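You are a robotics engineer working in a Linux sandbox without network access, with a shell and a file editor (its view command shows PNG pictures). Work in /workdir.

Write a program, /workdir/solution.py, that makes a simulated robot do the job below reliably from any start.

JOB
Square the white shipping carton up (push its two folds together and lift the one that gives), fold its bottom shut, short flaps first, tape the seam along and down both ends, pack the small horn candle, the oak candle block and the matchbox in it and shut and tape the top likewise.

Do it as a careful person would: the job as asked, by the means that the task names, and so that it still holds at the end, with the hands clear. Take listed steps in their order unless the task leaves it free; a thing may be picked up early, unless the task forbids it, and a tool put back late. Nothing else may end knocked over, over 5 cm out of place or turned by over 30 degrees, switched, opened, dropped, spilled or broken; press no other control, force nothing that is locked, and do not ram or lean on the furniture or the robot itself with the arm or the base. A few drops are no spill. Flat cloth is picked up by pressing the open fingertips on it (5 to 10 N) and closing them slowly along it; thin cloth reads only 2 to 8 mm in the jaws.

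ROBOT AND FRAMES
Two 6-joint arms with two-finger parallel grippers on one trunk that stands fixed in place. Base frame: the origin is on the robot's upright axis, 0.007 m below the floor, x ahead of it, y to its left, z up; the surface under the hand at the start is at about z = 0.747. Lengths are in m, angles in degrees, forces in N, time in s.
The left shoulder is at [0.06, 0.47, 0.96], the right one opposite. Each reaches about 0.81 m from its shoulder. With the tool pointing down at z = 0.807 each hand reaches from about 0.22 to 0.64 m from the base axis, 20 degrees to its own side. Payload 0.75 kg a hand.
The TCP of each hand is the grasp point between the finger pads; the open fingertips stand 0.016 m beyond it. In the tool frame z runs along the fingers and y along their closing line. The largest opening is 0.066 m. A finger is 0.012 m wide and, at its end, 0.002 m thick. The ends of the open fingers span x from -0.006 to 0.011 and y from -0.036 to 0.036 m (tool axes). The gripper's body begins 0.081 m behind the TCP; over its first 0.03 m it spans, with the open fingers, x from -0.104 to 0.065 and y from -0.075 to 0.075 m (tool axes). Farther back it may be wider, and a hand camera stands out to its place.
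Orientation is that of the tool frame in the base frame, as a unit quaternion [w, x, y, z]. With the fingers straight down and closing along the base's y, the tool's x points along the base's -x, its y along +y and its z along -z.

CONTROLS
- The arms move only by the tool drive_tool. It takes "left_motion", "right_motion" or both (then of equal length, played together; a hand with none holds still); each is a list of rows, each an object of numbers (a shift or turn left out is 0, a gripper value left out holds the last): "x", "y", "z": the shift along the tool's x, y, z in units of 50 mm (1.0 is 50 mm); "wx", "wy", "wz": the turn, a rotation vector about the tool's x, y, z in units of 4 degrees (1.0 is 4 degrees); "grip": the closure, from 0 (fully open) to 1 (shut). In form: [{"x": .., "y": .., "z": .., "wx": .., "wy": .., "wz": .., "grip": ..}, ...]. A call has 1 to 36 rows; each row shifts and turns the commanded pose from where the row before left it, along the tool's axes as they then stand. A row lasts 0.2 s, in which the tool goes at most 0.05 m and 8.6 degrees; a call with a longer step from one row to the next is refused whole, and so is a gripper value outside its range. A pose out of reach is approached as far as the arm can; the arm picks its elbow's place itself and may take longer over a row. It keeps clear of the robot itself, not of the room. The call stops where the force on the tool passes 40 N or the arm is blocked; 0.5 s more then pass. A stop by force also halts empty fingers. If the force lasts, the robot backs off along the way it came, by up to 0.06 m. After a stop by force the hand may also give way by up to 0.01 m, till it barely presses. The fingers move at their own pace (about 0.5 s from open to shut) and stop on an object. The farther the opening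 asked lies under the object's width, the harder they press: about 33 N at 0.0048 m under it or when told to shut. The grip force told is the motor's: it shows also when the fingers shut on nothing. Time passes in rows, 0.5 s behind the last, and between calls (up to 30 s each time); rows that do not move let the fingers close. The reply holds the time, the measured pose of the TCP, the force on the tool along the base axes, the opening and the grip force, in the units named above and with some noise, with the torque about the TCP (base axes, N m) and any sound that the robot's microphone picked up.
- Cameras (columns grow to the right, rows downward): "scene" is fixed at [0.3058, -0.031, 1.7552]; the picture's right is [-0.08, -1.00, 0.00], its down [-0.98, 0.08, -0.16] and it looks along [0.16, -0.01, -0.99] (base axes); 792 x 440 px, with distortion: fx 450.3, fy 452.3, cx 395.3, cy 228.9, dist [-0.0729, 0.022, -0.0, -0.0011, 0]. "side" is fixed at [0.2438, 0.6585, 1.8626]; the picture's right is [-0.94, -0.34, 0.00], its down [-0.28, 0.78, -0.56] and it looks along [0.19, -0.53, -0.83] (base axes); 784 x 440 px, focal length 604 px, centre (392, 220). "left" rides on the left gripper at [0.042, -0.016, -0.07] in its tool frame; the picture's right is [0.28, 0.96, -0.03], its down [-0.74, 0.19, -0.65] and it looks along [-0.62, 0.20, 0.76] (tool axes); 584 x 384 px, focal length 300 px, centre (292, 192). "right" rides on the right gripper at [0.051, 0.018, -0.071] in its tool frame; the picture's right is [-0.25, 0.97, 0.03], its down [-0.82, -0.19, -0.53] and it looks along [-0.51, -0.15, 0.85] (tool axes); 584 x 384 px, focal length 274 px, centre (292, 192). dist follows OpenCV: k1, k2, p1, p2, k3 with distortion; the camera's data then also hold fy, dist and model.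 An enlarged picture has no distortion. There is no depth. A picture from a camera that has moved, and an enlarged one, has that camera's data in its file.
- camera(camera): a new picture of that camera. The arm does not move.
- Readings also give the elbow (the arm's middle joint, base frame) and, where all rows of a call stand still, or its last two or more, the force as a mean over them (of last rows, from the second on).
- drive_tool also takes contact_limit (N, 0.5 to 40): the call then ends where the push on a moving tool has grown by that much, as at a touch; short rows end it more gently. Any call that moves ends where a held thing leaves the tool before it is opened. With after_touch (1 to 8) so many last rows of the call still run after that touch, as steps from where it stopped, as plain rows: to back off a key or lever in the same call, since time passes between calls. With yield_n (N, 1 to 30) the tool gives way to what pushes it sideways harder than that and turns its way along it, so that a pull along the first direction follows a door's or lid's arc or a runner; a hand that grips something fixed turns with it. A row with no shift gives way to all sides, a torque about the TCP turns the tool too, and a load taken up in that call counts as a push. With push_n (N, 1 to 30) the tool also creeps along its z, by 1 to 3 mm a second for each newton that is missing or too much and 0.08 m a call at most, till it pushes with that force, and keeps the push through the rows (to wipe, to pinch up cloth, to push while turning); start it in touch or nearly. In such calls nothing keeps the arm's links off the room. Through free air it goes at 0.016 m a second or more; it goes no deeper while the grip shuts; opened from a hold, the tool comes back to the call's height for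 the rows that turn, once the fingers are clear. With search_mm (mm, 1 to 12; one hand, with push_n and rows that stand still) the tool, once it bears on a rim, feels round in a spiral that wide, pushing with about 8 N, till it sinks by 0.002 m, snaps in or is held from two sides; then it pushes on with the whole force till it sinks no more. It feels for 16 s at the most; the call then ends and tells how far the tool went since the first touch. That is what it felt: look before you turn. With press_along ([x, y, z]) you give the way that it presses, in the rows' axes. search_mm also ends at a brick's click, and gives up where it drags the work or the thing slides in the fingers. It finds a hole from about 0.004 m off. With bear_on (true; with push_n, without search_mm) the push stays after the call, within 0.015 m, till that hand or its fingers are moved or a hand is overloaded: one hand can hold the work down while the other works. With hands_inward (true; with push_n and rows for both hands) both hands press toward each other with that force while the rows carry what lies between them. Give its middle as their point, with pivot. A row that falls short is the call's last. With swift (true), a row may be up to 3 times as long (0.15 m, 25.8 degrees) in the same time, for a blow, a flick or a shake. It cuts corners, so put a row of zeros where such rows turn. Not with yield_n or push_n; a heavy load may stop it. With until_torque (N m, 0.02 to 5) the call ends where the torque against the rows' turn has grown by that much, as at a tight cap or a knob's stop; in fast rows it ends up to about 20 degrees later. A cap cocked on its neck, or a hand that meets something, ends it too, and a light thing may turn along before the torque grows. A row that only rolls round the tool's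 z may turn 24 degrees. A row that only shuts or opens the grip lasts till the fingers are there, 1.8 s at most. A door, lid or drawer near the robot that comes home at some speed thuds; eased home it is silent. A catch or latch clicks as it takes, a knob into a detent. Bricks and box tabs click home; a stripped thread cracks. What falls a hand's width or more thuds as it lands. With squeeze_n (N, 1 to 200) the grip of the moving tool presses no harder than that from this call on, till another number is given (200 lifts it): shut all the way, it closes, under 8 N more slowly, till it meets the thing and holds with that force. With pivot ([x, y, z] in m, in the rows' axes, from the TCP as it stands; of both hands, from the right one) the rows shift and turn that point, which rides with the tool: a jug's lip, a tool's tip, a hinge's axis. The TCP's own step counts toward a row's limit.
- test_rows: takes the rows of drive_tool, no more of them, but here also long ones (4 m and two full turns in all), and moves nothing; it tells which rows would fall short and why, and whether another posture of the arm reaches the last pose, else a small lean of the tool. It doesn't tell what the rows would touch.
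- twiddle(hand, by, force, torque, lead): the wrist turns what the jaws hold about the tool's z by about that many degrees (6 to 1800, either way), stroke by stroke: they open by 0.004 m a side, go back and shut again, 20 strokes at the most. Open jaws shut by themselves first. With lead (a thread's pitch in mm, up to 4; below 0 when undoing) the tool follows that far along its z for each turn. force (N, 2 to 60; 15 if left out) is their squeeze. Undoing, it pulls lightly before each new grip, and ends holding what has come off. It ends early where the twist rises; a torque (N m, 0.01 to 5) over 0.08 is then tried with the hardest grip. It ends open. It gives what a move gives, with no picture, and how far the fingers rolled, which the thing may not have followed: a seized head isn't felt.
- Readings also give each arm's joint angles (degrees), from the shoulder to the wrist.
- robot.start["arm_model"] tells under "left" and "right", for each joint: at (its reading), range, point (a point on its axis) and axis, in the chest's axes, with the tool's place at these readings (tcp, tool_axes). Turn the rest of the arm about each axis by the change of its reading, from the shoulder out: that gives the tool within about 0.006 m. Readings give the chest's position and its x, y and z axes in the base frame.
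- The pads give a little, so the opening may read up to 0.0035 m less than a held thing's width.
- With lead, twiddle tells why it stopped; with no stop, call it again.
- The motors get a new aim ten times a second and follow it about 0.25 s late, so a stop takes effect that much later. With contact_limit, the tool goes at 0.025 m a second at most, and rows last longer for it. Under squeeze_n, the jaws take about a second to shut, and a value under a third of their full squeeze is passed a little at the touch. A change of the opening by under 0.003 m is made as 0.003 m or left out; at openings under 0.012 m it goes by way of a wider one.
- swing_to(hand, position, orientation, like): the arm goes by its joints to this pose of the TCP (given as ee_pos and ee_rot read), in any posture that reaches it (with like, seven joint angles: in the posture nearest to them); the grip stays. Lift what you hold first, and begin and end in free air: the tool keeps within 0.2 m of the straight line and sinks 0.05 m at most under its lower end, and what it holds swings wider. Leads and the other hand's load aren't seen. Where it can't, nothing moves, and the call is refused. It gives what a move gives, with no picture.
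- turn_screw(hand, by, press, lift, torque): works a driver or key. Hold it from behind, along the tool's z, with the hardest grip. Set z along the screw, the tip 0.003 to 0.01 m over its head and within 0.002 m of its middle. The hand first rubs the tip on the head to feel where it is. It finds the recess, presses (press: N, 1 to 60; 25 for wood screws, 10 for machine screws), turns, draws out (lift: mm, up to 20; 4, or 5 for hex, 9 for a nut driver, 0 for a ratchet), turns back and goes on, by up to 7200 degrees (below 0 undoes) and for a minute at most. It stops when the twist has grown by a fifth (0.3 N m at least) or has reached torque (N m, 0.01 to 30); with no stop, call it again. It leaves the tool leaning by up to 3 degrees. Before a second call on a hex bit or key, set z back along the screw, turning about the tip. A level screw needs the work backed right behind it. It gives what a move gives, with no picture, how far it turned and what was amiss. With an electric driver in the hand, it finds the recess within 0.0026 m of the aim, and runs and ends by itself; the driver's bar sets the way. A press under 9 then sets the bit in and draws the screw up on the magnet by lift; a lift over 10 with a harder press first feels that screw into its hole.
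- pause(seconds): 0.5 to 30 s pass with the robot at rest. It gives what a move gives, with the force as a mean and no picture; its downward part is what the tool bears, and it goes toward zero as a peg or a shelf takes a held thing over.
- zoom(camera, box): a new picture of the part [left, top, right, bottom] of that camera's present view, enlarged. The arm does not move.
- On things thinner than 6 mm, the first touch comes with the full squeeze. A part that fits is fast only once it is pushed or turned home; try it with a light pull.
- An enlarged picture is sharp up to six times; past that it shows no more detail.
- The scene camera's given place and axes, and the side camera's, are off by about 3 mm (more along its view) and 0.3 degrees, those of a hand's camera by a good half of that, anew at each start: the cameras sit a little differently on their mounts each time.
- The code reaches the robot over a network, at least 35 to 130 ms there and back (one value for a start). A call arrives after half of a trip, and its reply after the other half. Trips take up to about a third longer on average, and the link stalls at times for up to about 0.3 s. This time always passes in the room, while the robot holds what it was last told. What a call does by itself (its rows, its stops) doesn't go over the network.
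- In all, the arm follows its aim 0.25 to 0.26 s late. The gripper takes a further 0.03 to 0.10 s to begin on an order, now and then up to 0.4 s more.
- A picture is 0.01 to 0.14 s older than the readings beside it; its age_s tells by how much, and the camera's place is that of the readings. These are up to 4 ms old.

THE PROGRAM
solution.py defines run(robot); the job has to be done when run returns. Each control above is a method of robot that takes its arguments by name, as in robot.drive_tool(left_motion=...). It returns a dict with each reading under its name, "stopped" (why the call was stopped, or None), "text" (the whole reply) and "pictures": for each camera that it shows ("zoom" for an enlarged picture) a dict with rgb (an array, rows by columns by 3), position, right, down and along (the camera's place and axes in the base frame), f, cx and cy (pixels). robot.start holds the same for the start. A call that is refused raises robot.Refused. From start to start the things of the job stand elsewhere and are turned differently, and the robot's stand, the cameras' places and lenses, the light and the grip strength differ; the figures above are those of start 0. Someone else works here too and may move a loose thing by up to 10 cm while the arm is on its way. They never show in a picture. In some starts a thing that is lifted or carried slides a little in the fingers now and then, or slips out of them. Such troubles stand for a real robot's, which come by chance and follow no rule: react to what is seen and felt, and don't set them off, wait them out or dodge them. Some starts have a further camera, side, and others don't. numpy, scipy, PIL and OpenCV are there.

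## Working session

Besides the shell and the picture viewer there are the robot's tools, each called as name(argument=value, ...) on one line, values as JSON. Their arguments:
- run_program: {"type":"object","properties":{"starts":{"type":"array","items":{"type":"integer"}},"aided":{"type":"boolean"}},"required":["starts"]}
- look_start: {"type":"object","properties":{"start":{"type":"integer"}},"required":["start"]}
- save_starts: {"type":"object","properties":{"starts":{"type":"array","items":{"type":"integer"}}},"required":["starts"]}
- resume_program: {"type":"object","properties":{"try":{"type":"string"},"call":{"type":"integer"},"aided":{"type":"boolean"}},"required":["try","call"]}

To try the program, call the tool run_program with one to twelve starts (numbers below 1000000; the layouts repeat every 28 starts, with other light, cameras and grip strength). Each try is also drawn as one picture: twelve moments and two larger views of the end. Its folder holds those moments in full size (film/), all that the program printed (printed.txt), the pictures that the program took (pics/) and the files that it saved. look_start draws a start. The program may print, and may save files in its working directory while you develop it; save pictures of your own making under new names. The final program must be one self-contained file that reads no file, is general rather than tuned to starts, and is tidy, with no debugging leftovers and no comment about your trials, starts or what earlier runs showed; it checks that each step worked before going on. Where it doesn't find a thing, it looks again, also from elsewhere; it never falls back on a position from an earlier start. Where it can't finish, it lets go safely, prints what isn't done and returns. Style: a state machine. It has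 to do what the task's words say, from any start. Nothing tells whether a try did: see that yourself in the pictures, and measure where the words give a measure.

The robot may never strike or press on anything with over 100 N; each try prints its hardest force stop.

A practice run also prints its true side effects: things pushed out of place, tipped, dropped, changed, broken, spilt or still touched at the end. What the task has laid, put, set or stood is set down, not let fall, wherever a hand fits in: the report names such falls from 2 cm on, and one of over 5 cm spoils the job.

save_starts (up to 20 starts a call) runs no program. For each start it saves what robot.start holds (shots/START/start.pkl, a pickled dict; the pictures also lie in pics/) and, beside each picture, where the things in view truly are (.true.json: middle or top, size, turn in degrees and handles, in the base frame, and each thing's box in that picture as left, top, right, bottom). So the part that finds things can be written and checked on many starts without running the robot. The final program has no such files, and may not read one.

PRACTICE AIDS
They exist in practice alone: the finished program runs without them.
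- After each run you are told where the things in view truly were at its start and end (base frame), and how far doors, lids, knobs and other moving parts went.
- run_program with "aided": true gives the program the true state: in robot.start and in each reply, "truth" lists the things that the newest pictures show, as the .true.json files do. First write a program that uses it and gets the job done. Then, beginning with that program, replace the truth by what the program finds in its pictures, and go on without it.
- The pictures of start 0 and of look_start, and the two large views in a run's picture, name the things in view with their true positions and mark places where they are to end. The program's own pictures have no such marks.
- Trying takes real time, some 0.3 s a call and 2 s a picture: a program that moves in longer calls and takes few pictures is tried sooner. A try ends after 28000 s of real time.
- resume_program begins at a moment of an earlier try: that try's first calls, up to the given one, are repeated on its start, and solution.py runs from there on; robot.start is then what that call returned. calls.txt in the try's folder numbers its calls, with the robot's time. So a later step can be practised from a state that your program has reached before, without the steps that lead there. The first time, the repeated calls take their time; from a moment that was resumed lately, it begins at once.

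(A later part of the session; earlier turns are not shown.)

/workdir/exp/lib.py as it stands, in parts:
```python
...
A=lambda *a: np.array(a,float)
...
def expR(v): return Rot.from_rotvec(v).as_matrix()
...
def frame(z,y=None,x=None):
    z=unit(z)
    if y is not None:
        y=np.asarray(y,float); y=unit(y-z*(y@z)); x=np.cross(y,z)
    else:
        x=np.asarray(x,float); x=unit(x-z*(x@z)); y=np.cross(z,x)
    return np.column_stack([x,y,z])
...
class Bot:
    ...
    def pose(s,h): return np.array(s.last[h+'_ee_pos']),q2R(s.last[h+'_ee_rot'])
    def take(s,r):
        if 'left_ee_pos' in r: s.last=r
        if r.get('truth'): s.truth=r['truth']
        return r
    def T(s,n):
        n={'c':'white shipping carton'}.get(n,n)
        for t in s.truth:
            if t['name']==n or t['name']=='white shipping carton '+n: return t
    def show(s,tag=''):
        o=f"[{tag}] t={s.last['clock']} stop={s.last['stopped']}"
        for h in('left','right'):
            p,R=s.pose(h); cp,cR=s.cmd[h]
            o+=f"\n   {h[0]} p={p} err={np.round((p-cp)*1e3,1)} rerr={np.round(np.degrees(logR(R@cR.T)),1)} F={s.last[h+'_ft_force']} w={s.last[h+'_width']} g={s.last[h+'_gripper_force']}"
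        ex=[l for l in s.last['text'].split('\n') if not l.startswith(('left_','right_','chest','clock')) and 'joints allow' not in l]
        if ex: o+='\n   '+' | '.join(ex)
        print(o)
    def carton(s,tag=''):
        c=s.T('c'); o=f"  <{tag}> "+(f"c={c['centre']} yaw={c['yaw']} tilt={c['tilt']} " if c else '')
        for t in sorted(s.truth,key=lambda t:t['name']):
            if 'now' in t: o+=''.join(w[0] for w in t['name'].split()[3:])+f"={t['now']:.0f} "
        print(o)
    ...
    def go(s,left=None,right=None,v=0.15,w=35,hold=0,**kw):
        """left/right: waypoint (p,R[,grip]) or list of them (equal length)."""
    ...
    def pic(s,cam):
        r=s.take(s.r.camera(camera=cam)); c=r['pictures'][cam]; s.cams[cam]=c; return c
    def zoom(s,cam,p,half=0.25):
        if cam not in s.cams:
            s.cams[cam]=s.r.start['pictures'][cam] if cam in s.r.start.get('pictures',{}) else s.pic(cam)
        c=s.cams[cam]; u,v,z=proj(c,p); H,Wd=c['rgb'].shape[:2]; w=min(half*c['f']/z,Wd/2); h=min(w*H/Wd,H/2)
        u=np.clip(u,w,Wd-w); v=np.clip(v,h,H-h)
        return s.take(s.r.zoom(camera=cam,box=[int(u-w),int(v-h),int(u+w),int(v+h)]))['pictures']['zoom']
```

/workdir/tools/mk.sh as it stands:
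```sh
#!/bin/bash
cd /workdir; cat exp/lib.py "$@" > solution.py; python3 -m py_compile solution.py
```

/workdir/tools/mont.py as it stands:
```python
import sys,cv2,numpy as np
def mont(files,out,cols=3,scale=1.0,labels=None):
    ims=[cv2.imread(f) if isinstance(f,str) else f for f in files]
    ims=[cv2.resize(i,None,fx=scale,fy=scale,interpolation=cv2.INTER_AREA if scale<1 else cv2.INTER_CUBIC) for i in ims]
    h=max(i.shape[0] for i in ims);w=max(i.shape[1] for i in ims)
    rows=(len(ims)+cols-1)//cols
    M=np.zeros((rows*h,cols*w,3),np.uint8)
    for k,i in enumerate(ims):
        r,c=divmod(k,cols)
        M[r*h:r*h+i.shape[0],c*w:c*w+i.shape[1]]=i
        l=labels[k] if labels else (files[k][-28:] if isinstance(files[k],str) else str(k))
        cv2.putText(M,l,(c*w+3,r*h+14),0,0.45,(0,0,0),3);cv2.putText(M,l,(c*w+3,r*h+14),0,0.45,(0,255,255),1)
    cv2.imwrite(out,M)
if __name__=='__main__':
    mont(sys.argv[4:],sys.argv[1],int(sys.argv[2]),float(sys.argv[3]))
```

```bash
cd /workdir; python3 tools/mont.py v/a.jpg 2 1 runs/004_start2/pics/00[1-3]*.png
```

```text
[ WARN:0@0.020] global loadsave.cpp:275 findDecoder imread_('runs/004_start2/pics/00[1-3]*.png'): can't open/read file: check file path/integrity
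Traceback (most recent call last):
  File "/workdir/tools/mont.py", line 15, in <module>
    mont(sys.argv[4:],sys.argv[1],int(sys.argv[2]),float(sys.argv[3]))
    ~~~~^^^^^^^^^^^^^^^^^^^^^^^^^^^^^^^^^^^^^^^^^^^^^^^^^^^^^^^^^^^^^^
  File "/workdir/tools/mont.py", line 4, in mont
    ims=[cv2.resize(i,None,fx=scale,fy=scale,interpolation=cv2.INTER_AREA if scale<1 else cv2.INTER_CUBIC) for i in ims]
         ~~~~~~~~~~^^^^^^^^^^^^^^^^^^^^^^^^^^^^^^^^^^^^^^^^^^^^^^^^^^^^^^^^^^^^^^^^^^^^^^^^^^^^^^^^^^^^^^^
cv2.error: OpenCV(4.12.0) /io/opencv/modules/imgproc/src/resize.cpp:4208: error: (-215:Assertion failed) !ssize.empty() in function 'resize'
```

View /workdir/v/a.jpg

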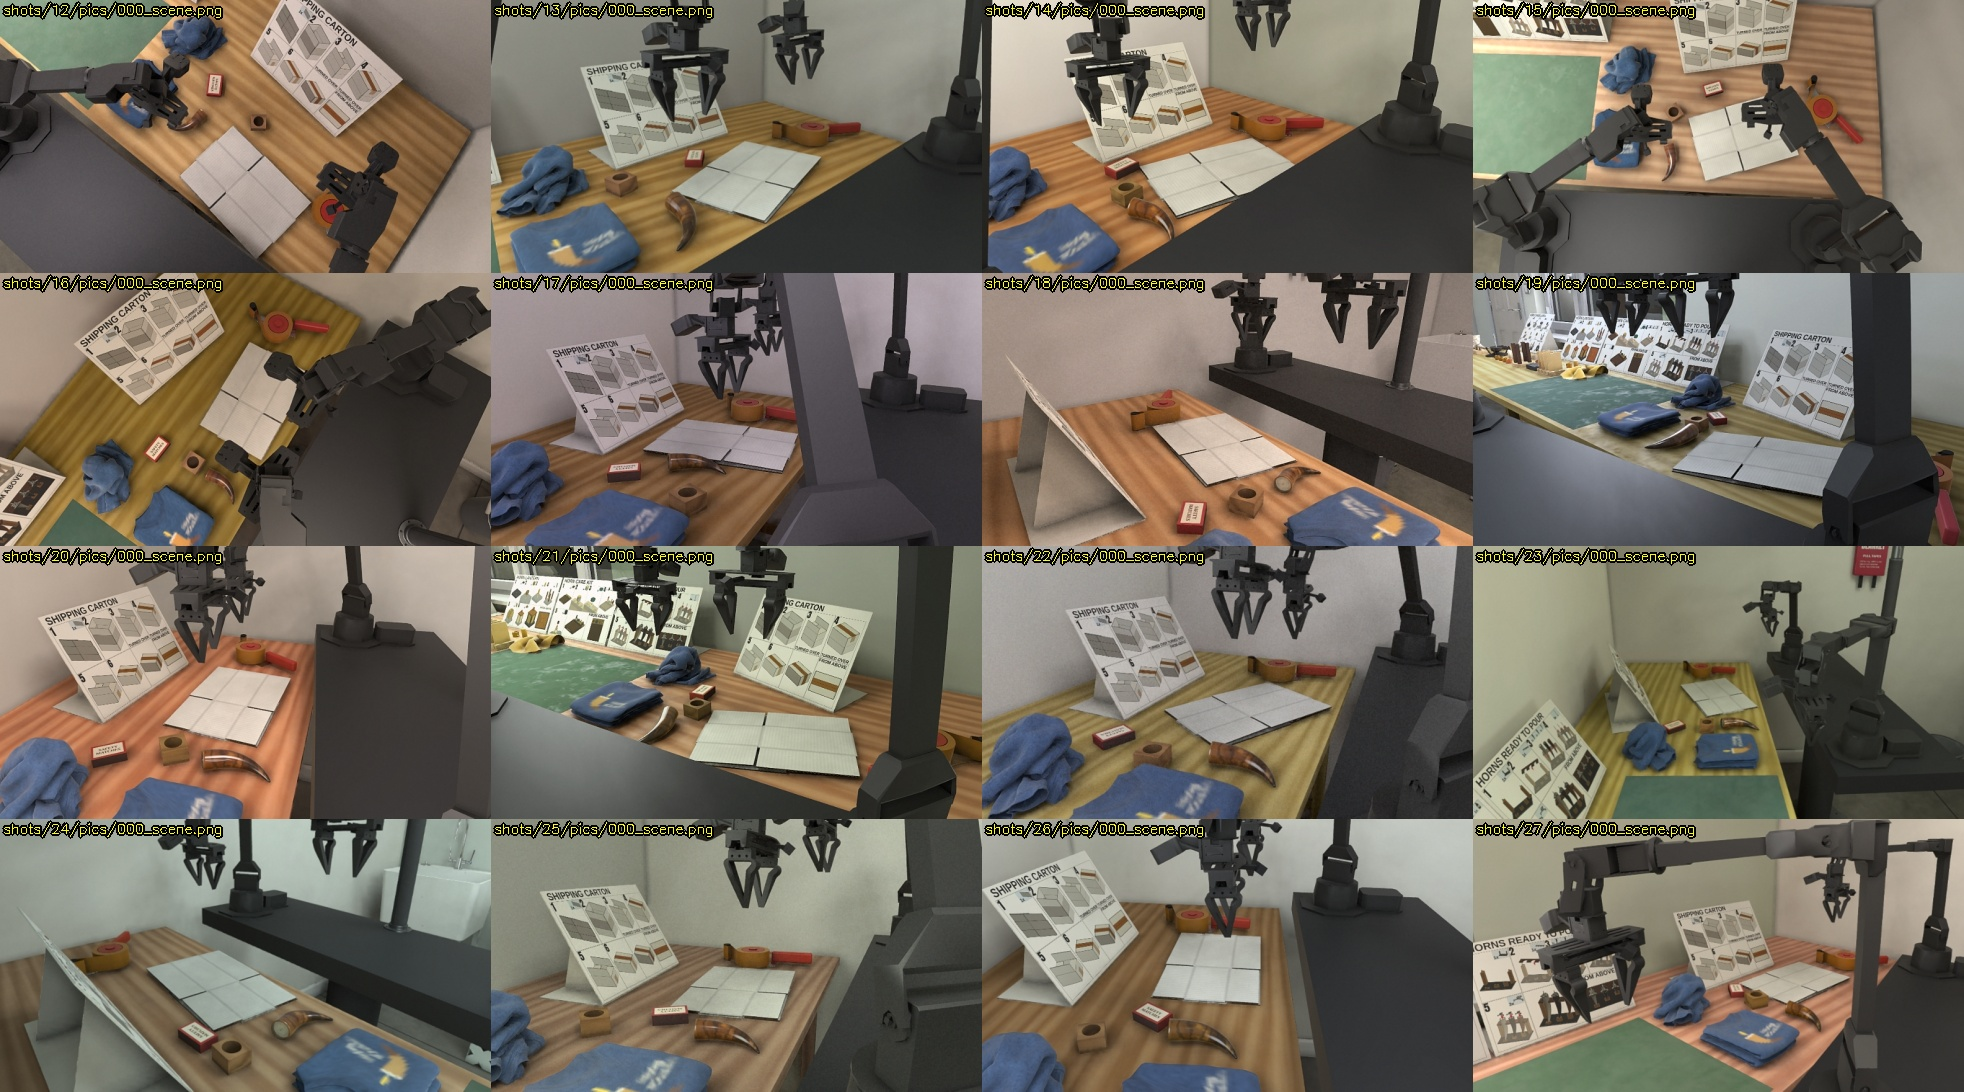

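```bash
cd /workdir; ls runs/004_start2/pics; cat > tools/last.sh <<'E'
#!/bin/bash
# montage of the program's pictures in a run: last.sh [cols] [scale] [run]
cd /workdir; R=${3:-$(ls -d runs/* | tail -1)}; F=$(ls $R/pics/*.png | grep -v '/000_'); echo $R $(echo $F | wc -w) pics
rm -f v/a.jpg; [ -n "$F" ] && python3 tools/mont.py v/a.jpg ${1:-3} ${2:-0.7} $F; cat $R/log.txt 2>/dev/null | cut -c1-260
E
chmod +x tools/last.sh; tools/last.sh 2 0.9
```

```text
000_left.json
000_left.png
000_right.json
000_right.png
000_scene.json
000_scene.png
000_side.json
000_side.png
032_zoom.json
032_zoom.png
033_zoom.json
033_zoom.png
034_right.json
034_right.png
runs/004_start2 3 pics
```

View /workdir/v/a.jpg

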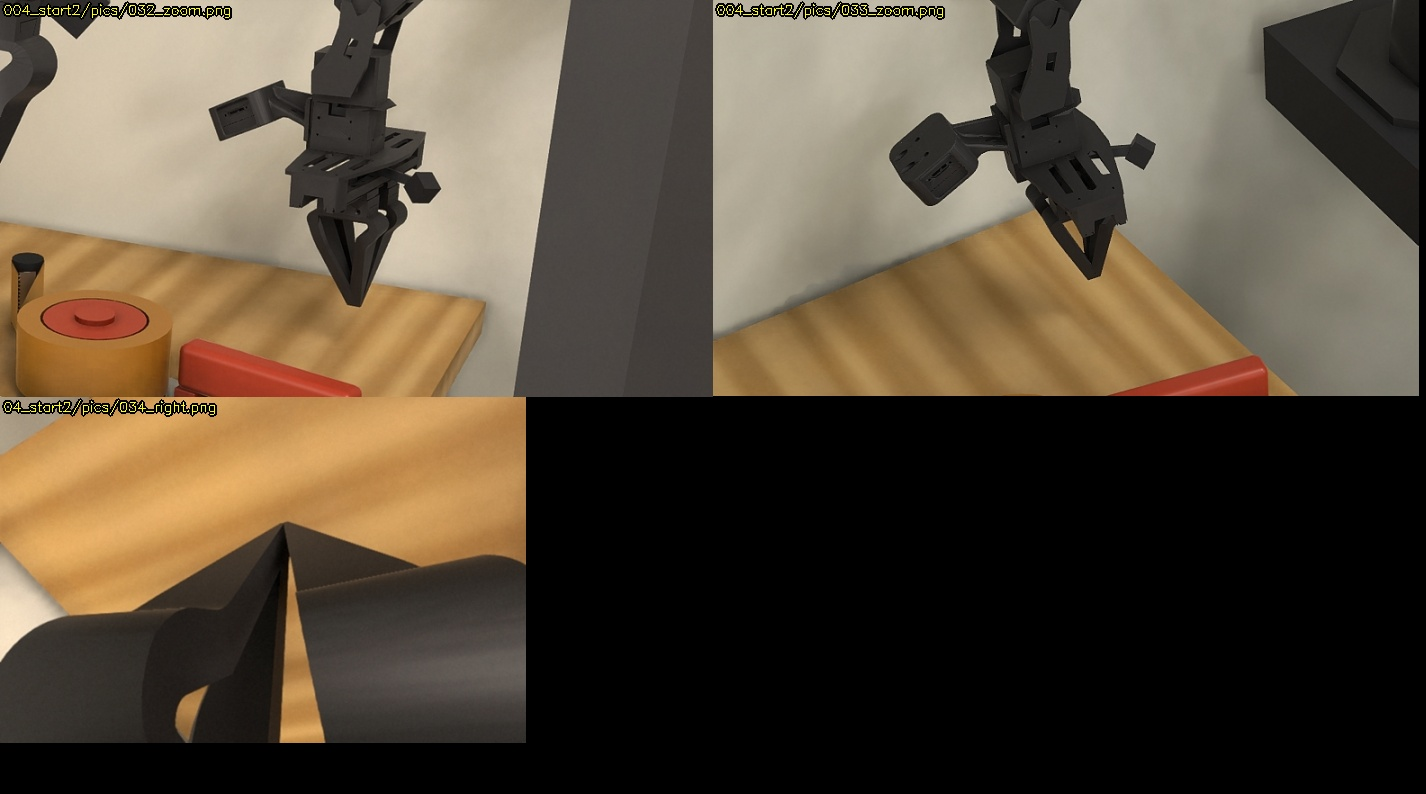

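```bash
cd /workdir
cat >> exp/lib.py <<'E'
import builtins
def print(*a):
    with open('log.txt','a') as f: builtins.print(*a,file=f)
E
cat > exp/e2.py <<'E'
def run(robot):
    b=Bot(robot)
    c=b.T('c'); zt=c['foot_top_z'][0]; yaw=np.radians(c['yaw']); u=A(np.cos(yaw),np.sin(yaw),0); a=np.cross(Z,u)
    C=A(*c['centre'][:2],zt)-a*.012
    Lf=C-u*.11; H=C+u*.11
    def RL(t): return frame(-Z*np.cos(np.radians(t))+u*np.sin(np.radians(t)),x=-u)
    def RR(t): return frame(-Z*np.cos(np.radians(t))-u*np.sin(np.radians(t)),x=u)
    def tip(p,R,g=None): return (p-R@A(-.006,0,.016),R,g)
    b.go(left=tip(Lf-u*.015+Z*.08,RL(0),.3),right=tip(H+u*.165+Z*.1,RR(15),.3))
    b.go(left=tip(Lf-u*.015,RL(0)),right=tip(H+u*.165+Z*.003,RR(15)),v=.08); b.show('down')
    b.go(left=tip(Lf+u*.04,RL(0)),right=tip(H+u*.165+Z*.003,RR(15)),v=.08) if 0 else None
    b.go(left=tip(Lf-u*.015,RL(0)),right=tip(H+u*.135+Z*.004,RR(20)),v=.03); b.show('touch'); b.zoom('scene',C+u*.07+Z*.05,.3); b.carton()
    H=H-u*.013
    for th in [4,8,15,30,50,70,90]:
        t=np.radians(th); r=.147 if th<20 else .14
        b.go(right=tip(H+r*(u*np.cos(t)+Z*np.sin(t)),RR(20+min(th,25))),v=.05); b.show(th)
        if th in(15,50,90): b.zoom('scene',C+u*.07+Z*.05,.3)
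        b.carton()
    p=b.cmd['right'][0]
    b.go(right=(p+u*.06,None),v=.05); b.carton('rel')
    b.go(right=(p+u*.12+Z*.05,None),v=.05); b.zoom('scene',C+u*.07+Z*.05,.3); b.carton('rel')
    b.take(robot.pause(seconds=3)); b.carton('3s')
E
tools/mk.sh exp/e2.py
```

```text
(no output)
```

run_program(starts=[2], aided=true)

```text
start 2: the program ran to its end; ended at 25 s after 18 calls; force stops 0; side effects: the hand isn't clear of order candle; picture: runs/005_start2/film.png
truly, at the start (base frame, m): white shipping carton middle [0.461, 0.027, 0.739], turned -88.0 degrees; small horn candle middle [0.392, 0.221, 0.75], turned 119.0 degrees; white shipping carton inside top [0.417, 0.026, 0.815], turned -88.0 degrees; oak candle block middle [0.59, 0.253, 0.756], turned 78.0 degrees; matchbox middle [0.576, 0.166, 0.747], turned 165.0 degrees; folded blue t-shirt middle [0.436, 0.414, 0.768], turned -83.0 degrees; white shipping carton back bottom flap middle [0.377, -0.126, 0.748], turned to 0.0 degrees (shut 90.0, open 0.0); white shipping carton front bottom flap middle [0.372, 0.024, 0.739], turned to 0.0 degrees (shut 90.0, open 0.0); white shipping carton left bottom flap middle [0.375, 0.059, 0.745], turned to 0.0 degrees (shut 90.0, open 0.0); folded blue t-shirt middle [0.446, 0.419, 0.747], turned -86.0 degrees; white shipping carton left wall middle [0.46, 0.062, 0.745], turned to 2.0 degrees (shut 90.0, open 0.0); white shipping carton back wall middle [0.466, -0.123, 0.748], turned to 178.0 degrees (shut 90.0, open 0.0); white shipping carton left top flap middle [0.545, 0.065, 0.745], turned to 0.0 degrees (shut 90.0, open 0.0); white shipping carton front top flap middle [0.55, 0.03, 0.739], turned to 0.0 degrees (shut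 90.0, open 0.0); white shipping carton back top flap middle [0.554, -0.12, 0.748], turned to 0.0 degrees (shut 90.0, open 0.0)
truly, at the end (base frame, m): white shipping carton middle [0.504, 0.074, 0.739], turned -84.0 degrees; small horn candle middle [0.392, 0.221, 0.75], turned 119.0 degrees; white shipping carton inside top [0.459, 0.07, 0.816], turned -84.0 degrees; oak candle block middle [0.588, 0.273, 0.756], turned 94.0 degrees; matchbox middle [0.582, 0.22, 0.747], turned -174.0 degrees; white shipping carton left wall middle [0.5, 0.109, 0.745], turned to 2.0 degrees (shut 90.0, open 0.0); white shipping carton left bottom flap middle [0.416, 0.101, 0.745], turned to 0.2 degrees (shut 90.0, open 0.0); white shipping carton front bottom flap middle [0.415, 0.065, 0.739], turned to 0.2 degrees (shut 90.0, open 0.0); white shipping carton left top flap middle [0.585, 0.118, 0.745], turned to 0.4 degrees (shut 90.0, open 0.0); white shipping carton front top flap middle [0.592, 0.083, 0.739], turned to -0.1 degrees (shut 90.0, open 0.0); red tape gun middle [0.522, -0.305, 0.766], turned -10.0 degrees; folded blue t-shirt middle [0.436, 0.414, 0.768], turned -83.0 degrees; folded blue t-shirt middle [0.446, 0.419, 0.747], turned -86.0 degrees; white shipping carton right wall middle [0.522, -0.11, 0.741], turned to 2.0 degrees (shut 90.0, open 0.0); white shipping carton back wall middle [0.519, -0.075, 0.748], turned to 178.0 degrees (shut 90.0, open 0.0); white shipping carton back bottom flap middle [0.43, -0.084, 0.748], turned to 0.5 degrees (shut 90.0, open 0.0)
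truly, parts that move: white shipping carton back bottom flap turns from 90 (shut) to 0 (open) degrees: 0 at the start, 0 to 0.5 on the way, 0.5 at the end; white shipping carton front bottom flap turns from 90 (shut) to 0 (open) degrees: 0 at the start, 0 to 0.2 on the way, 0.2 at the end; white shipping carton left bottom flap turns from 90 (shut) to 0 (open) degrees: 0 at the start, 0 to 0.2 on the way, 0.2 at the end; white shipping carton left wall turns from 90 (shut) to 0 (open) degrees: 2 at the start, 2 to 2.2 on the way, 2 at the end; white shipping carton back wall turns from 90 (shut) to 0 (open) degrees: 178 at the start, 177.8 to 178 on the way, 178 at the end; white shipping carton left top flap turns from 90 (shut) to 0 (open) degrees: 0 at the start, 0 to 0.4 on the way, 0.4 at the end; white shipping carton front top flap turns from 90 (shut) to 0 (open) degrees: 0 at the start, -0.1 to 0 on the way, -0.1 at the end; white shipping carton back top flap turns from 90 (shut) to 0 (open) degrees: 0 at the start, 0 to 0.1 on the way, 0.1 at the end
```

```bash
cd /workdir; tools/last.sh 3 0.8
```

```text
runs/005_start2 5 pics
[down] t=5.4 stop=None
   l p=[0.4455 0.1533 0.7591] err=[ 1.1 -4.2  6.1] rerr=[-0.3 -0.5  0.1] F=[-0.1, -2.0, 2.8] w=0.046 g=0.0
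   r p=[ 0.4602 -0.2493  0.7615] err=[1.2 8.9 7.6] rerr=[ 1.3 -0.3  0.1] F=[-2.8, 0.7, 9.8] w=0.0455 g=0.1
[touch] t=7.1 stop=None
   l p=[0.4458 0.1538 0.7588] err=[ 1.4 -3.7  5.8] rerr=[-0.3 -0.5  0.1] F=[1.3, -3.1, 3.2] w=0.046 g=0.1
   r p=[ 0.4571 -0.2324  0.7543] err=[-0.8 -3.   0.3] rerr=[ 0.3  0.5 -0.6] F=[-6.0, -5.9, 5.3] w=0.046 g=0.1
  <> c=[0.467, 0.034, 0.739] yaw=-92.0 tilt=0 bbf=0 btf=0 bw=178 fbf=0 ftf=-0 lbf=0 ltf=0 lw=2 
[4] t=8.0 stop=None
   l p=[0.4488 0.1584 0.7582] err=[4.4 0.9 5.2] rerr=[-0.1 -0.6  0.4] F=[0.5, 0.5, 3.8] w=0.046 g=0.0
   r p=[ 0.4589 -0.2278  0.7573] err=[ 1.   1.1 -2.1] rerr=[ 0.4 -0.   0.1] F=[4.3, -1.2, -0.3] w=0.046 g=0.0
  <> c=[0.476, 0.041, 0.739] yaw=-89.0 tilt=0 bbf=0 btf=0 bw=178 fbf=0 ftf=0 lbf=0 ltf=0 lw=2 
[8] t=9.0 stop=None
   l p=[0.4488 0.1585 0.7582] err=[4.4 1.  5.2] rerr=[-0.1 -0.6  0.4] F=[0.6, 0.1, 3.3] w=0.046 g=0.1
   r p=[ 0.4547 -0.2284  0.7593] err=[-3.2  0.2 -9.5] rerr=[-0.   1.   0.1] F=[8.4, 2.2, -6.7] w=0.046 g=0.0
  <> c=[0.476, 0.041, 0.741] yaw=-89.0 tilt=1 bbf=0 btf=0 bw=178 fbf=0 ftf=0 lbf=0 ltf=0 lw=2 
[15] t=10.1 stop=None
   l p=[0.449  0.1589 0.7582] err=[4.6 1.4 5.2] rerr=[-0.1 -0.6  0.4] F=[0.5, 2.2, 3.2] w=0.046 g=0.1
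   r p=[ 0.4566 -0.228   0.7762] err=[-1.2 -1.7 -8.5] rerr=[-0.   0.7 -0.2] F=[9.5, 0.1, -6.7] w=0.046 g=0.0
  <> c=[0.477, 0.042, 0.747] yaw=-88.0 tilt=4 bbf=0 btf=0 bw=178 fbf=0 ftf=0 lbf=0 ltf=0 lw=2 
[30] t=11.6 stop=None
   l p=[0.4519 0.1647 0.7576] err=[7.5 7.2 4.6] rerr=[ 0.4 -0.4  0.8] F=[0.1, 3.6, 5.3] w=0.046 g=0.1
   r p=[ 0.462  -0.2175  0.8051] err=[  4.8 -10.4  -9. ] rerr=[-0.3  0.3 -1.2] F=[8.8, -3.6, -4.6] w=0.046 g=0.0
  <> c=[0.481, 0.049, 0.757] yaw=-88.0 tilt=9 bbf=0 btf=0 bw=178 fbf=0 ftf=0 lbf=0 ltf=0 lw=2 
[50] t=13.2 stop=None
   l p=[0.455  0.1706 0.7571] err=[10.6 13.1  4.1] rerr=[ 0.7 -0.2  1.3] F=[0.5, 6.1, 6.2] w=0.046 g=0.5
   r p=[ 0.47   -0.2035  0.841 ] err=[ 13.9 -27.7 -10.3] rerr=[-0.3  0.5 -3.2] F=[-0.6, -12.8, -2.5] w=0.046 g=0.1
  <> c=[0.485, 0.058, 0.767] yaw=-87.0 tilt=15 bbf=0 btf=0 bw=178 fbf=0 ftf=0 lbf=0 ltf=0 lw=2 
[70] t=15.0 stop=None
   l p=[0.4618 0.1839 0.7564] err=[17.4 26.4  3.4] rerr=[ 1.5 -0.2  2.3] F=[1.6, 11.2, 7.9] w=0.046 g=0.5
   r p=[ 0.4846 -0.1818  0.8682] err=[ 30.  -48.   -7.4] rerr=[-0.6 -0.1 -5.1] F=[-0.8, -21.6, 1.6] w=0.046 g=0.1
  <> c=[0.495, 0.074, 0.775] yaw=-85.0 tilt=20 bbf=0 btf=0 bw=178 fbf=0 ftf=0 lbf=0 ltf=0 lw=2 
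STOPPED stopped in row 5 (right hand): the arm was blocked (hand on something outside); the commanded pose is now the measured one
[90] t=16.4 stop=stopped in row 5 (right hand): the arm was blocked (hand on something outside); the commanded pose is now the measured one
   l p=[0.4669 0.193  0.7561] err=[22.5 35.5  3.1] rerr=[ 1.9 -0.   3.8] F=[3.6, -2.3, -0.5] w=0.046 g=0.3
   r p=[ 0.4972 -0.1695  0.8812] err=[0. 0. 0.] rerr=[0. 0. 0.] F=[5.9, 1.6, -0.5] w=0.046 g=0.1
   stops so far: 1 | stopped in row 5 (right hand): the arm was blocked (hand on something outside); the commanded pose is now the measured one
  <> c=[0.502, 0.085, 0.779] yaw=-84.0 tilt=21 bbf=0 btf=0 bw=178 fbf=0 ftf=0 lbf=0 ltf=0 lw=2 
  <rel> c=[0.504, 0.074, 0.739] yaw=-84.0 tilt=0 bbf=0 btf=0 bw=178 fbf=0 ftf=-0 lbf=0 ltf=0 lw=2 
  <rel> c=[0.504, 0.074, 0.739] yaw=-84.0 tilt=0 bbf=0 btf=0 bw=178 fbf=0 ftf=-0 lbf=0 ltf=0 lw=2 
  <3s> c=[0.504, 0.074, 0.739] yaw=-84.0 tilt=0 bbf=0 btf=0 bw=178 fbf=0 ftf=-0 lbf=0 ltf=0 lw=2 
```

View /workdir/v/a.jpg

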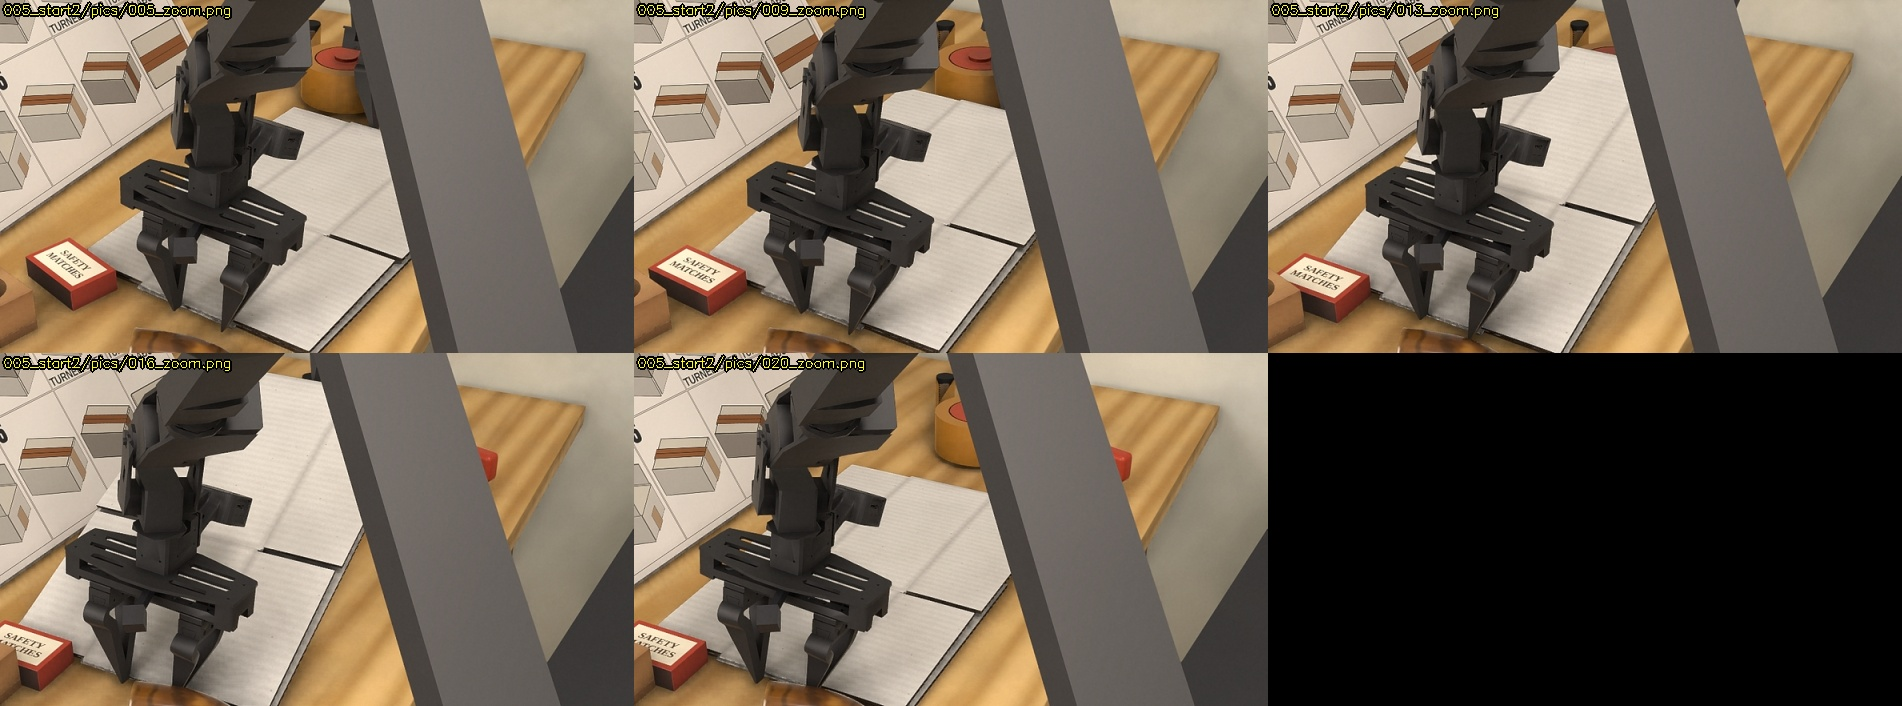

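View /workdir/runs/005_start2/film.png

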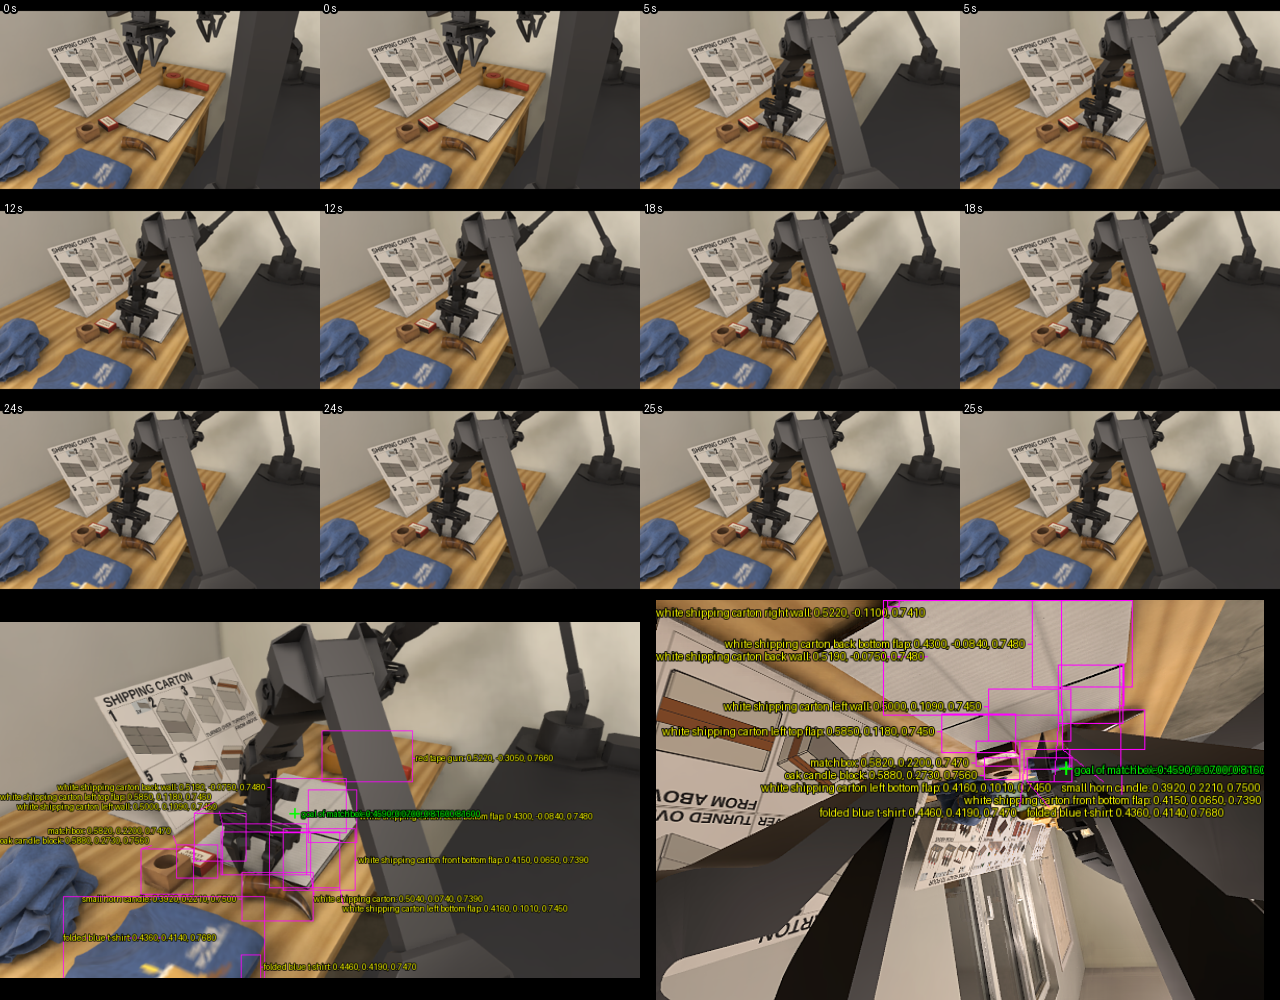

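```bash
cd /workdir; python3 - <<'E'
import pickle,numpy as np
np.set_printoptions(precision=2,suppress=True)
for i in range(28):
    s=pickle.load(open(f'shots/{i}/start.pkl','rb'))
    o=str(i)
    for c in('scene','side'):
        p=s['pictures'][c]; o+=f" {c} {p['position']} f{p['f']:.0f} {p['rgb'].shape[1]}"
    from scipy.spatial.transform import Rotation as Rot
    for h in('left','right'):
        p=s['pictures'][h]; q=s[h+'_ee_rot']; R=Rot.from_quat(q[1:]+q[:1]).as_matrix()
        o+=f" {h[0]} {np.round(R.T@(p['position']-s[h+'_ee_pos'])*1e3).astype(int)} {R.T@p['along']} f{p['f']:.0f}"
    print(o)
E
```

```text
0 scene [ 0.31 -0.03  1.76] f450 792 side [0.24 0.66 1.86] f604 784 l [ 42 -16 -69] [-0.62  0.2   0.76] f300 r [ 51  19 -70] [-0.51 -0.15  0.85] f274
1 scene [0.38 0.7  1.27] f592 792 side [0.25 1.31 1.72] f604 784 l [ 53 -14 -74] [-0.53  0.08  0.84] f270 r [ 51  12 -70] [-0.49 -0.19  0.85] f268
2 scene [0.04 0.68 1.24] f563 792 side [0.76 0.48 1.52] f521 784 l [ 47 -13 -72] [-0.62  0.21  0.76] f270 r [ 47  11 -70] [-0.51 -0.21  0.84] f306
3 scene [ 0.29 -0.15  1.73] f430 792 side [0.24 0.5  1.42] f604 784 l [ 50 -14 -74] [-0.6   0.17  0.78] f311 r [ 49   8 -69] [-0.54 -0.18  0.83] f270
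4 scene [ 0.14 -0.23  1.73] f449 792 side [0.33 0.83 1.58] f604 784 l [ 51 -15 -70] [-0.62  0.19  0.76] f290 r [ 51  10 -69] [-0.58 -0.19  0.8 ] f312
5 scene [0.15 0.55 1.09] f586 792 side [ 0.85 -0.38  1.58] f476 784 l [ 47 -15 -69] [-0.6   0.15  0.79] f269 r [ 46  16 -70] [-0.58 -0.2   0.79] f323
6 scene [ 0.21 -0.09  1.72] f504 792 side [0.26 0.83 1.53] f604 784 l [ 44 -13 -70] [-0.56  0.09  0.83] f292 r [ 47  14 -72] [-0.55 -0.11  0.83] f288
7 scene [ 0.15 -0.09  1.71] f420 792 side [0.87 0.02 1.59] f434 784 l [ 48 -10 -73] [-0.59  0.18  0.79] f296 r [ 50  20 -70] [-0.51 -0.11  0.85] f282
8 scene [-0.11  0.56  1.21] f592 792 side [-0.43  0.59  2.11] f604 784 l [ 54 -17 -74] [-0.52  0.13  0.84] f289 r [ 48  20 -74] [-0.62 -0.19  0.76] f292
9 scene [0.26 0.16 1.65] f558 792 side [ 0.78 -0.39  1.56] f501 784 l [ 48 -12 -69] [-0.5   0.18  0.85] f294 r [ 45  12 -69] [-0.63 -0.13  0.77] f329
10 scene [ 0.6  -0.19  1.76] f384 792 side [0.32 0.44 1.52] f502 784 l [ 48 -10 -73] [-0.62  0.15  0.77] f301 r [ 54  22 -73] [-0.53 -0.12  0.84] f312
11 scene [0.3  0.01 1.76] f410 792 side [0.08 0.94 1.52] f604 784 l [ 49 -16 -69] [-0.62  0.2   0.76] f299 r [ 46  16 -72] [-0.56 -0.09  0.82] f268
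12 scene [ 0.28 -0.23  1.75] f485 792 side [0.41 0.56 1.35] f545 784 l [ 54 -18 -74] [-0.59  0.09  0.8 ] f319 r [ 44  18 -69] [-0.54 -0.2   0.82] f304
13 scene [-0.14  0.41  1.16] f564 792 side [ 0.82 -0.4   1.59] f451 784 l [ 47 -19 -71] [-0.6   0.16  0.79] f263 r [ 48  17 -68] [-0.5  -0.19  0.85] f275
14 scene [-0.17  0.46  1.19] f574 792 side [ 0.23 -0.56  1.57] f604 784 l [ 46 -11 -73] [-0.53  0.17  0.83] f282 r [ 47  10 -68] [-0.51 -0.18  0.84] f277
15 scene [ 0.24 -0.12  1.74] f424 792 side [-0.21  0.64  2.15] f604 784 l [ 47 -15 -71] [-0.62  0.16  0.76] f330 r [ 44  11 -69] [-0.61 -0.1   0.79] f278
16 scene [0.32 0.15 1.71] f445 792 side [0.12 0.6  1.34] f532 784 l [ 47  -7 -69] [-0.55  0.21  0.81] f270 r [ 50  15 -72] [-0.56 -0.1   0.82] f305
17 scene [0.06 0.65 1.13] f580 792 side [-0.27  0.68  2.14] f604 784 l [ 50 -17 -69] [-0.57  0.11  0.82] f309 r [ 51  12 -69] [-0.58 -0.21  0.79] f300
18 scene [0.89 0.64 1.15] f567 792 side [0.16 0.65 1.33] f604 784 l [ 48 -19 -69] [-0.55  0.12  0.83] f261 r [ 54  11 -70] [-0.6  -0.15  0.79] f282
19 scene [-0.21 -0.5   1.13] f575 792 side [0.24 0.84 1.63] f604 784 l [ 54 -10 -75] [-0.56  0.18  0.81] f316 r [ 48  18 -70] [-0.57 -0.18  0.8 ] f284
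20 scene [0.21 0.68 1.22] f538 792 side [0.79 0.41 1.46] f496 784 l [ 48 -10 -72] [-0.59  0.11  0.8 ] f269 r [ 52  15 -73] [-0.51 -0.15  0.85] f292
21 scene [-0.26 -0.46  1.21] f586 792 side [0.4  0.54 1.48] f559 784 l [ 50 -11 -71] [-0.61  0.2   0.77] f302 r [ 51  15 -70] [-0.57 -0.12  0.81] f313
22 scene [0.13 0.76 1.11] f575 792 side [0.81 0.57 1.43] f529 784 l [ 52 -19 -73] [-0.56  0.15  0.81] f332 r [ 54  17 -74] [-0.59 -0.1   0.8 ] f316
23 scene [0.57 1.46 1.48] f586 792 side [-0.13  0.87  1.35] f604 784 l [ 44 -11 -70] [-0.61  0.2   0.77] f320 r [ 50   8 -73] [-0.61 -0.1   0.78] f290
24 scene [0.88 0.5  1.18] f548 792 side [0.11 0.8  1.6 ] f604 784 l [ 46 -14 -68] [-0.5   0.16  0.85] f323 r [ 48  12 -69] [-0.59 -0.23  0.78] f304
25 scene [0.1  0.72 1.05] f598 792 side [0.58 0.63 1.43] f533 784 l [ 44 -18 -73] [-0.64  0.16  0.75] f278 r [ 52   9 -69] [-0.54 -0.21  0.82] f262
26 scene [0.29 0.65 1.2 ] f586 792 side [-0.11  0.57  1.73] f604 784 l [ 50 -19 -70] [-0.55  0.14  0.82] f317 r [ 56  14 -74] [-0.61 -0.15  0.78] f309
27 scene [-0.04  0.92  1.25] f586 792 side [ 0.7  -0.64  1.67] f539 784 l [ 54 -11 -74] [-0.55  0.15  0.82] f265 r [ 46  17 -74] [-0.56 -0.2   0.8 ] f320
```

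```bash
cd /workdir; cat >> exp/lib.py <<'E'
SH={'left':A(.06,.47,.96),'right':A(.06,-.47,.96)}; SG={'left':-1,'right':1}
L1,L2,L3,OFF=.3059,.3,.1997,np.radians(11.25)
LIM=np.radians([[-175,175],[-104,70],[2,178],[-175,175],[-105,126],[-175,175]])
def fk(h,q,full=False):
    s=SG[h]; R=expR(Z*s*q[0]); ax=[Z*s,R[:,1],R[:,1]]; e=SH[h]+R@expR(Y*(q[1]+OFF))@Z*L1
    R=R@expR(Y*(q[1]+q[2])); w=e+R[:,2]*L2; ax.append(R[:,2]*s); R=R@expR(Z*s*q[3]); ax.append(R[:,1]); R=R@expR(Y*q[4]); ax.append(R[:,2]*s); R=R@expR(Z*s*q[5])
    p=w+R[:,2]*L3
    if full:
        pts=[SH[h],SH[h],e,w,w,w]
        return p,R,np.array([np.r_[np.cross(a,p-o),a] for a,o in zip(ax,pts)]).T,e,w
    return p,R
def ik(h,p,R,flip=None):
    s=SG[h]; w=p-R[:,2]*L3-SH[h]; az=np.arctan2(w[1],w[0]); r=np.hypot(w[0],w[1]); d=np.hypot(r,w[2])
    if d>L1+L2-1e-4: return None
    b=np.arccos((L1*L1+d*d-L2*L2)/(2*L1*d)); el=np.pi-np.arccos((L1*L1+L2*L2-d*d)/(2*L1*L2))
    q1=np.arctan2(r,w[2])-b-OFF; q2=el+OFF
    M=(expR(Z*az)@expR(Y*(q1+q2))).T@R
    q4=np.arccos(np.clip(M[2,2],-1,1)); q3=np.arctan2(M[1,2],M[0,2]); q5=np.arctan2(M[2,1],-M[2,0])
    if flip or (flip is None and abs(q3)>np.radians(120)): q3-=np.pi*np.sign(q3); q5-=np.pi*np.sign(q5); q4=-q4
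    return A(s*az,q1,q2,s*q3,q4,s*q5)
def jq(r,h): return np.radians(np.delete(r[h+'_joint angles'],2))
def cam_in_tool(b,h):
    c=b.pic(h); p,R=b.pose(h); return R.T@(c['position']-p),R.T@np.column_stack([c['right'],c['down'],c['along']])
def cs(d): return np.cos(np.radians(d))
def sn(d): return np.sin(np.radians(d))
E
cat > exp/e3.py <<'E'
def run(robot):
    b=Bot(robot)
    for h in SH: print(np.degrees(ik(h,*b.pose(h))),b.last[h+'_joint angles'],fk(h,jq(b.last,h))[0]-b.pose(h)[0])
    c=b.T('c'); zt=c['foot_top_z'][0]; yaw=np.radians(c['yaw']); u=A(np.cos(yaw),np.sin(yaw),0); a=np.cross(Z,u)
    C=A(*c['centre'][:2],zt)
    Lf=C-u*.11; H=C+u*.11
    g=b.T('red tape gun'); G=A(*g['centre']); print(g)
    def RL(t): return frame(-Z*cs(t)+u*sn(t),x=-u)
    def RR(t): return frame(-Z*cs(t)-u*sn(t),x=u)
    def tip(p,R,g=None): return (p-R@A(-.006,0,.016),R,g)
    b.go(right=(G+A(.08,0,.22),frame(-Z,y=Y)))
    b.pic('right'); b.zoom('right',G,.2)
    b.go(right=(H+u*.15-a*.13+Z*.07,frame(a-Z*.15,x=-Z))) if 0 else None
    b.go(left=tip(Lf-u*.015+Z*.08,RL(15),.2),right=tip(H+u*.165+Z*.1,RR(15),.2))
    b.go(left=tip(Lf-u*.012+Z*.002,RL(15)),right=tip(H+u*.162+Z*.003,RR(15)),v=.08); b.show('down')
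    b.pic('left'); b.pic('right'); b.zoom('left',Lf-a*.05,.03); b.zoom('right',H+u*.15-a*.05,.03)
    for n in (10,20,30):
        r=b.take(robot.drive_tool(left_motion=[{'x':0}]*25,right_motion=[{'x':0}]*25,hands_inward=True,push_n=n)); b.show(n)
        b.zoom('scene',C+u*.07+Z*.05,.3); b.carton()
E
tools/mk.sh exp/e3.py
```

```text
(no output)
```

run_program(starts=[18], aided=true)

```text
start 18: the program ran to its end; ended at 20 s after 15 calls; force stops 2, the hardest at 40 N; side effects: order box is still touched; order box left is still touched; order box back is still touched; order gun is still touched; picture: runs/006_start18/film.png
truly, at the start (base frame, m): white shipping carton middle [0.438, -0.034, 0.736], turned -93.0 degrees; small horn candle middle [0.381, 0.151, 0.747], turned 123.0 degrees; white shipping carton inside top [0.393, -0.031, 0.813], turned -93.0 degrees; oak candle block middle [0.538, 0.172, 0.752], turned 32.0 degrees; matchbox middle [0.648, 0.156, 0.745], turned 55.0 degrees; white shipping carton back bottom flap middle [0.341, -0.178, 0.745], turned to 0.0 degrees (shut 90.0, open 0.0); white shipping carton front bottom flap middle [0.349, -0.029, 0.736], turned to 0.0 degrees (shut 90.0, open 0.0); white shipping carton left bottom flap middle [0.355, 0.006, 0.743], turned to 0.0 degrees (shut 90.0, open 0.0); white shipping carton back wall middle [0.43, -0.183, 0.745], turned to 178.0 degrees (shut 90.0, open 0.0); white shipping carton left wall middle [0.44, 0.002, 0.743], turned to 2.0 degrees (shut 90.0, open 0.0); folded blue t-shirt middle [0.434, 0.355, 0.766], turned -86.0 degrees; white shipping carton back top flap middle [0.518, -0.188, 0.745], turned to 0.0 degrees (shut 90.0, open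 0.0); white shipping carton front top flap middle [0.526, -0.038, 0.736], turned to 0.0 degrees (shut 90.0, open 0.0); white shipping carton left top flap middle [0.524, -0.003, 0.743], turned to 0.0 degrees (shut 90.0, open 0.0); folded blue t-shirt middle [0.444, 0.36, 0.744], turned -89.0 degrees; red tape gun middle [0.467, -0.401, 0.763], turned 52.0 degrees
truly, at the end (base frame, m): white shipping carton middle [0.476, -0.03, 0.736], turned -97.0 degrees; small horn candle middle [0.381, 0.151, 0.747], turned 123.0 degrees; white shipping carton inside top [0.432, -0.024, 0.813], turned -97.0 degrees; oak candle block middle [0.538, 0.172, 0.752], turned 32.0 degrees; matchbox middle [0.648, 0.156, 0.745], turned 55.0 degrees; white shipping carton right wall middle [0.453, -0.213, 0.739], turned to 2.0 degrees (shut 90.0, open 0.0); white shipping carton left wall middle [0.48, 0.005, 0.743], turned to 2.0 degrees (shut 90.0, open 0.0); white shipping carton left top flap middle [0.565, -0.005, 0.743], turned to 0.0 degrees (shut 90.0, open 0.0); red tape gun middle [0.469, -0.419, 0.763], turned 39.0 degrees; white shipping carton back wall middle [0.457, -0.178, 0.745], turned to 178.0 degrees (shut 90.0, open 0.0); white shipping carton right top flap middle [0.537, -0.224, 0.739], turned to 0.0 degrees (shut 90.0, open 0.0); white shipping carton right bottom flap middle [0.369, -0.203, 0.739], turned to -0.0 degrees (shut 90.0, open 0.0); white shipping carton left bottom flap middle [0.396, 0.016, 0.743], turned to 0.0 degrees (shut 90.0, open 0.0); white shipping carton front top flap middle [0.564, -0.041, 0.736], turned to 0.1 degrees (shut 90.0, open 0.0); white shipping carton back top flap middle [0.546, -0.189, 0.745], turned to 0.0 degrees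 (shut 90.0, open 0.0); white shipping carton back bottom flap middle [0.369, -0.167, 0.745], turned to 0.0 degrees (shut 90.0, open 0.0)
truly, parts that move: white shipping carton back bottom flap turns from 90 (shut) to 0 (open) degrees: 0 at the start, 0 to 0 on the way, 0 at the end; white shipping carton front bottom flap turns from 90 (shut) to 0 (open) degrees: 0 at the start, 0 to 0 on the way, 0 at the end; white shipping carton left bottom flap turns from 90 (shut) to 0 (open) degrees: 0 at the start, 0 to 0 on the way, 0 at the end; white shipping carton back wall turns from 90 (shut) to 0 (open) degrees: 178 at the start, 178 to 178 on the way, 178 at the end; white shipping carton left wall turns from 90 (shut) to 0 (open) degrees: 2 at the start, 2 to 2 on the way, 2 at the end; white shipping carton back top flap turns from 90 (shut) to 0 (open) degrees: 0 at the start, 0 to 0 on the way, 0 at the end; white shipping carton front top flap turns from 90 (shut) to 0 (open) degrees: 0 at the start, 0 to 0.1 on the way, 0.1 at the end; white shipping carton left top flap turns from 90 (shut) to 0 (open) degrees: 0 at the start, 0 to 0 on the way, 0 at the end
```

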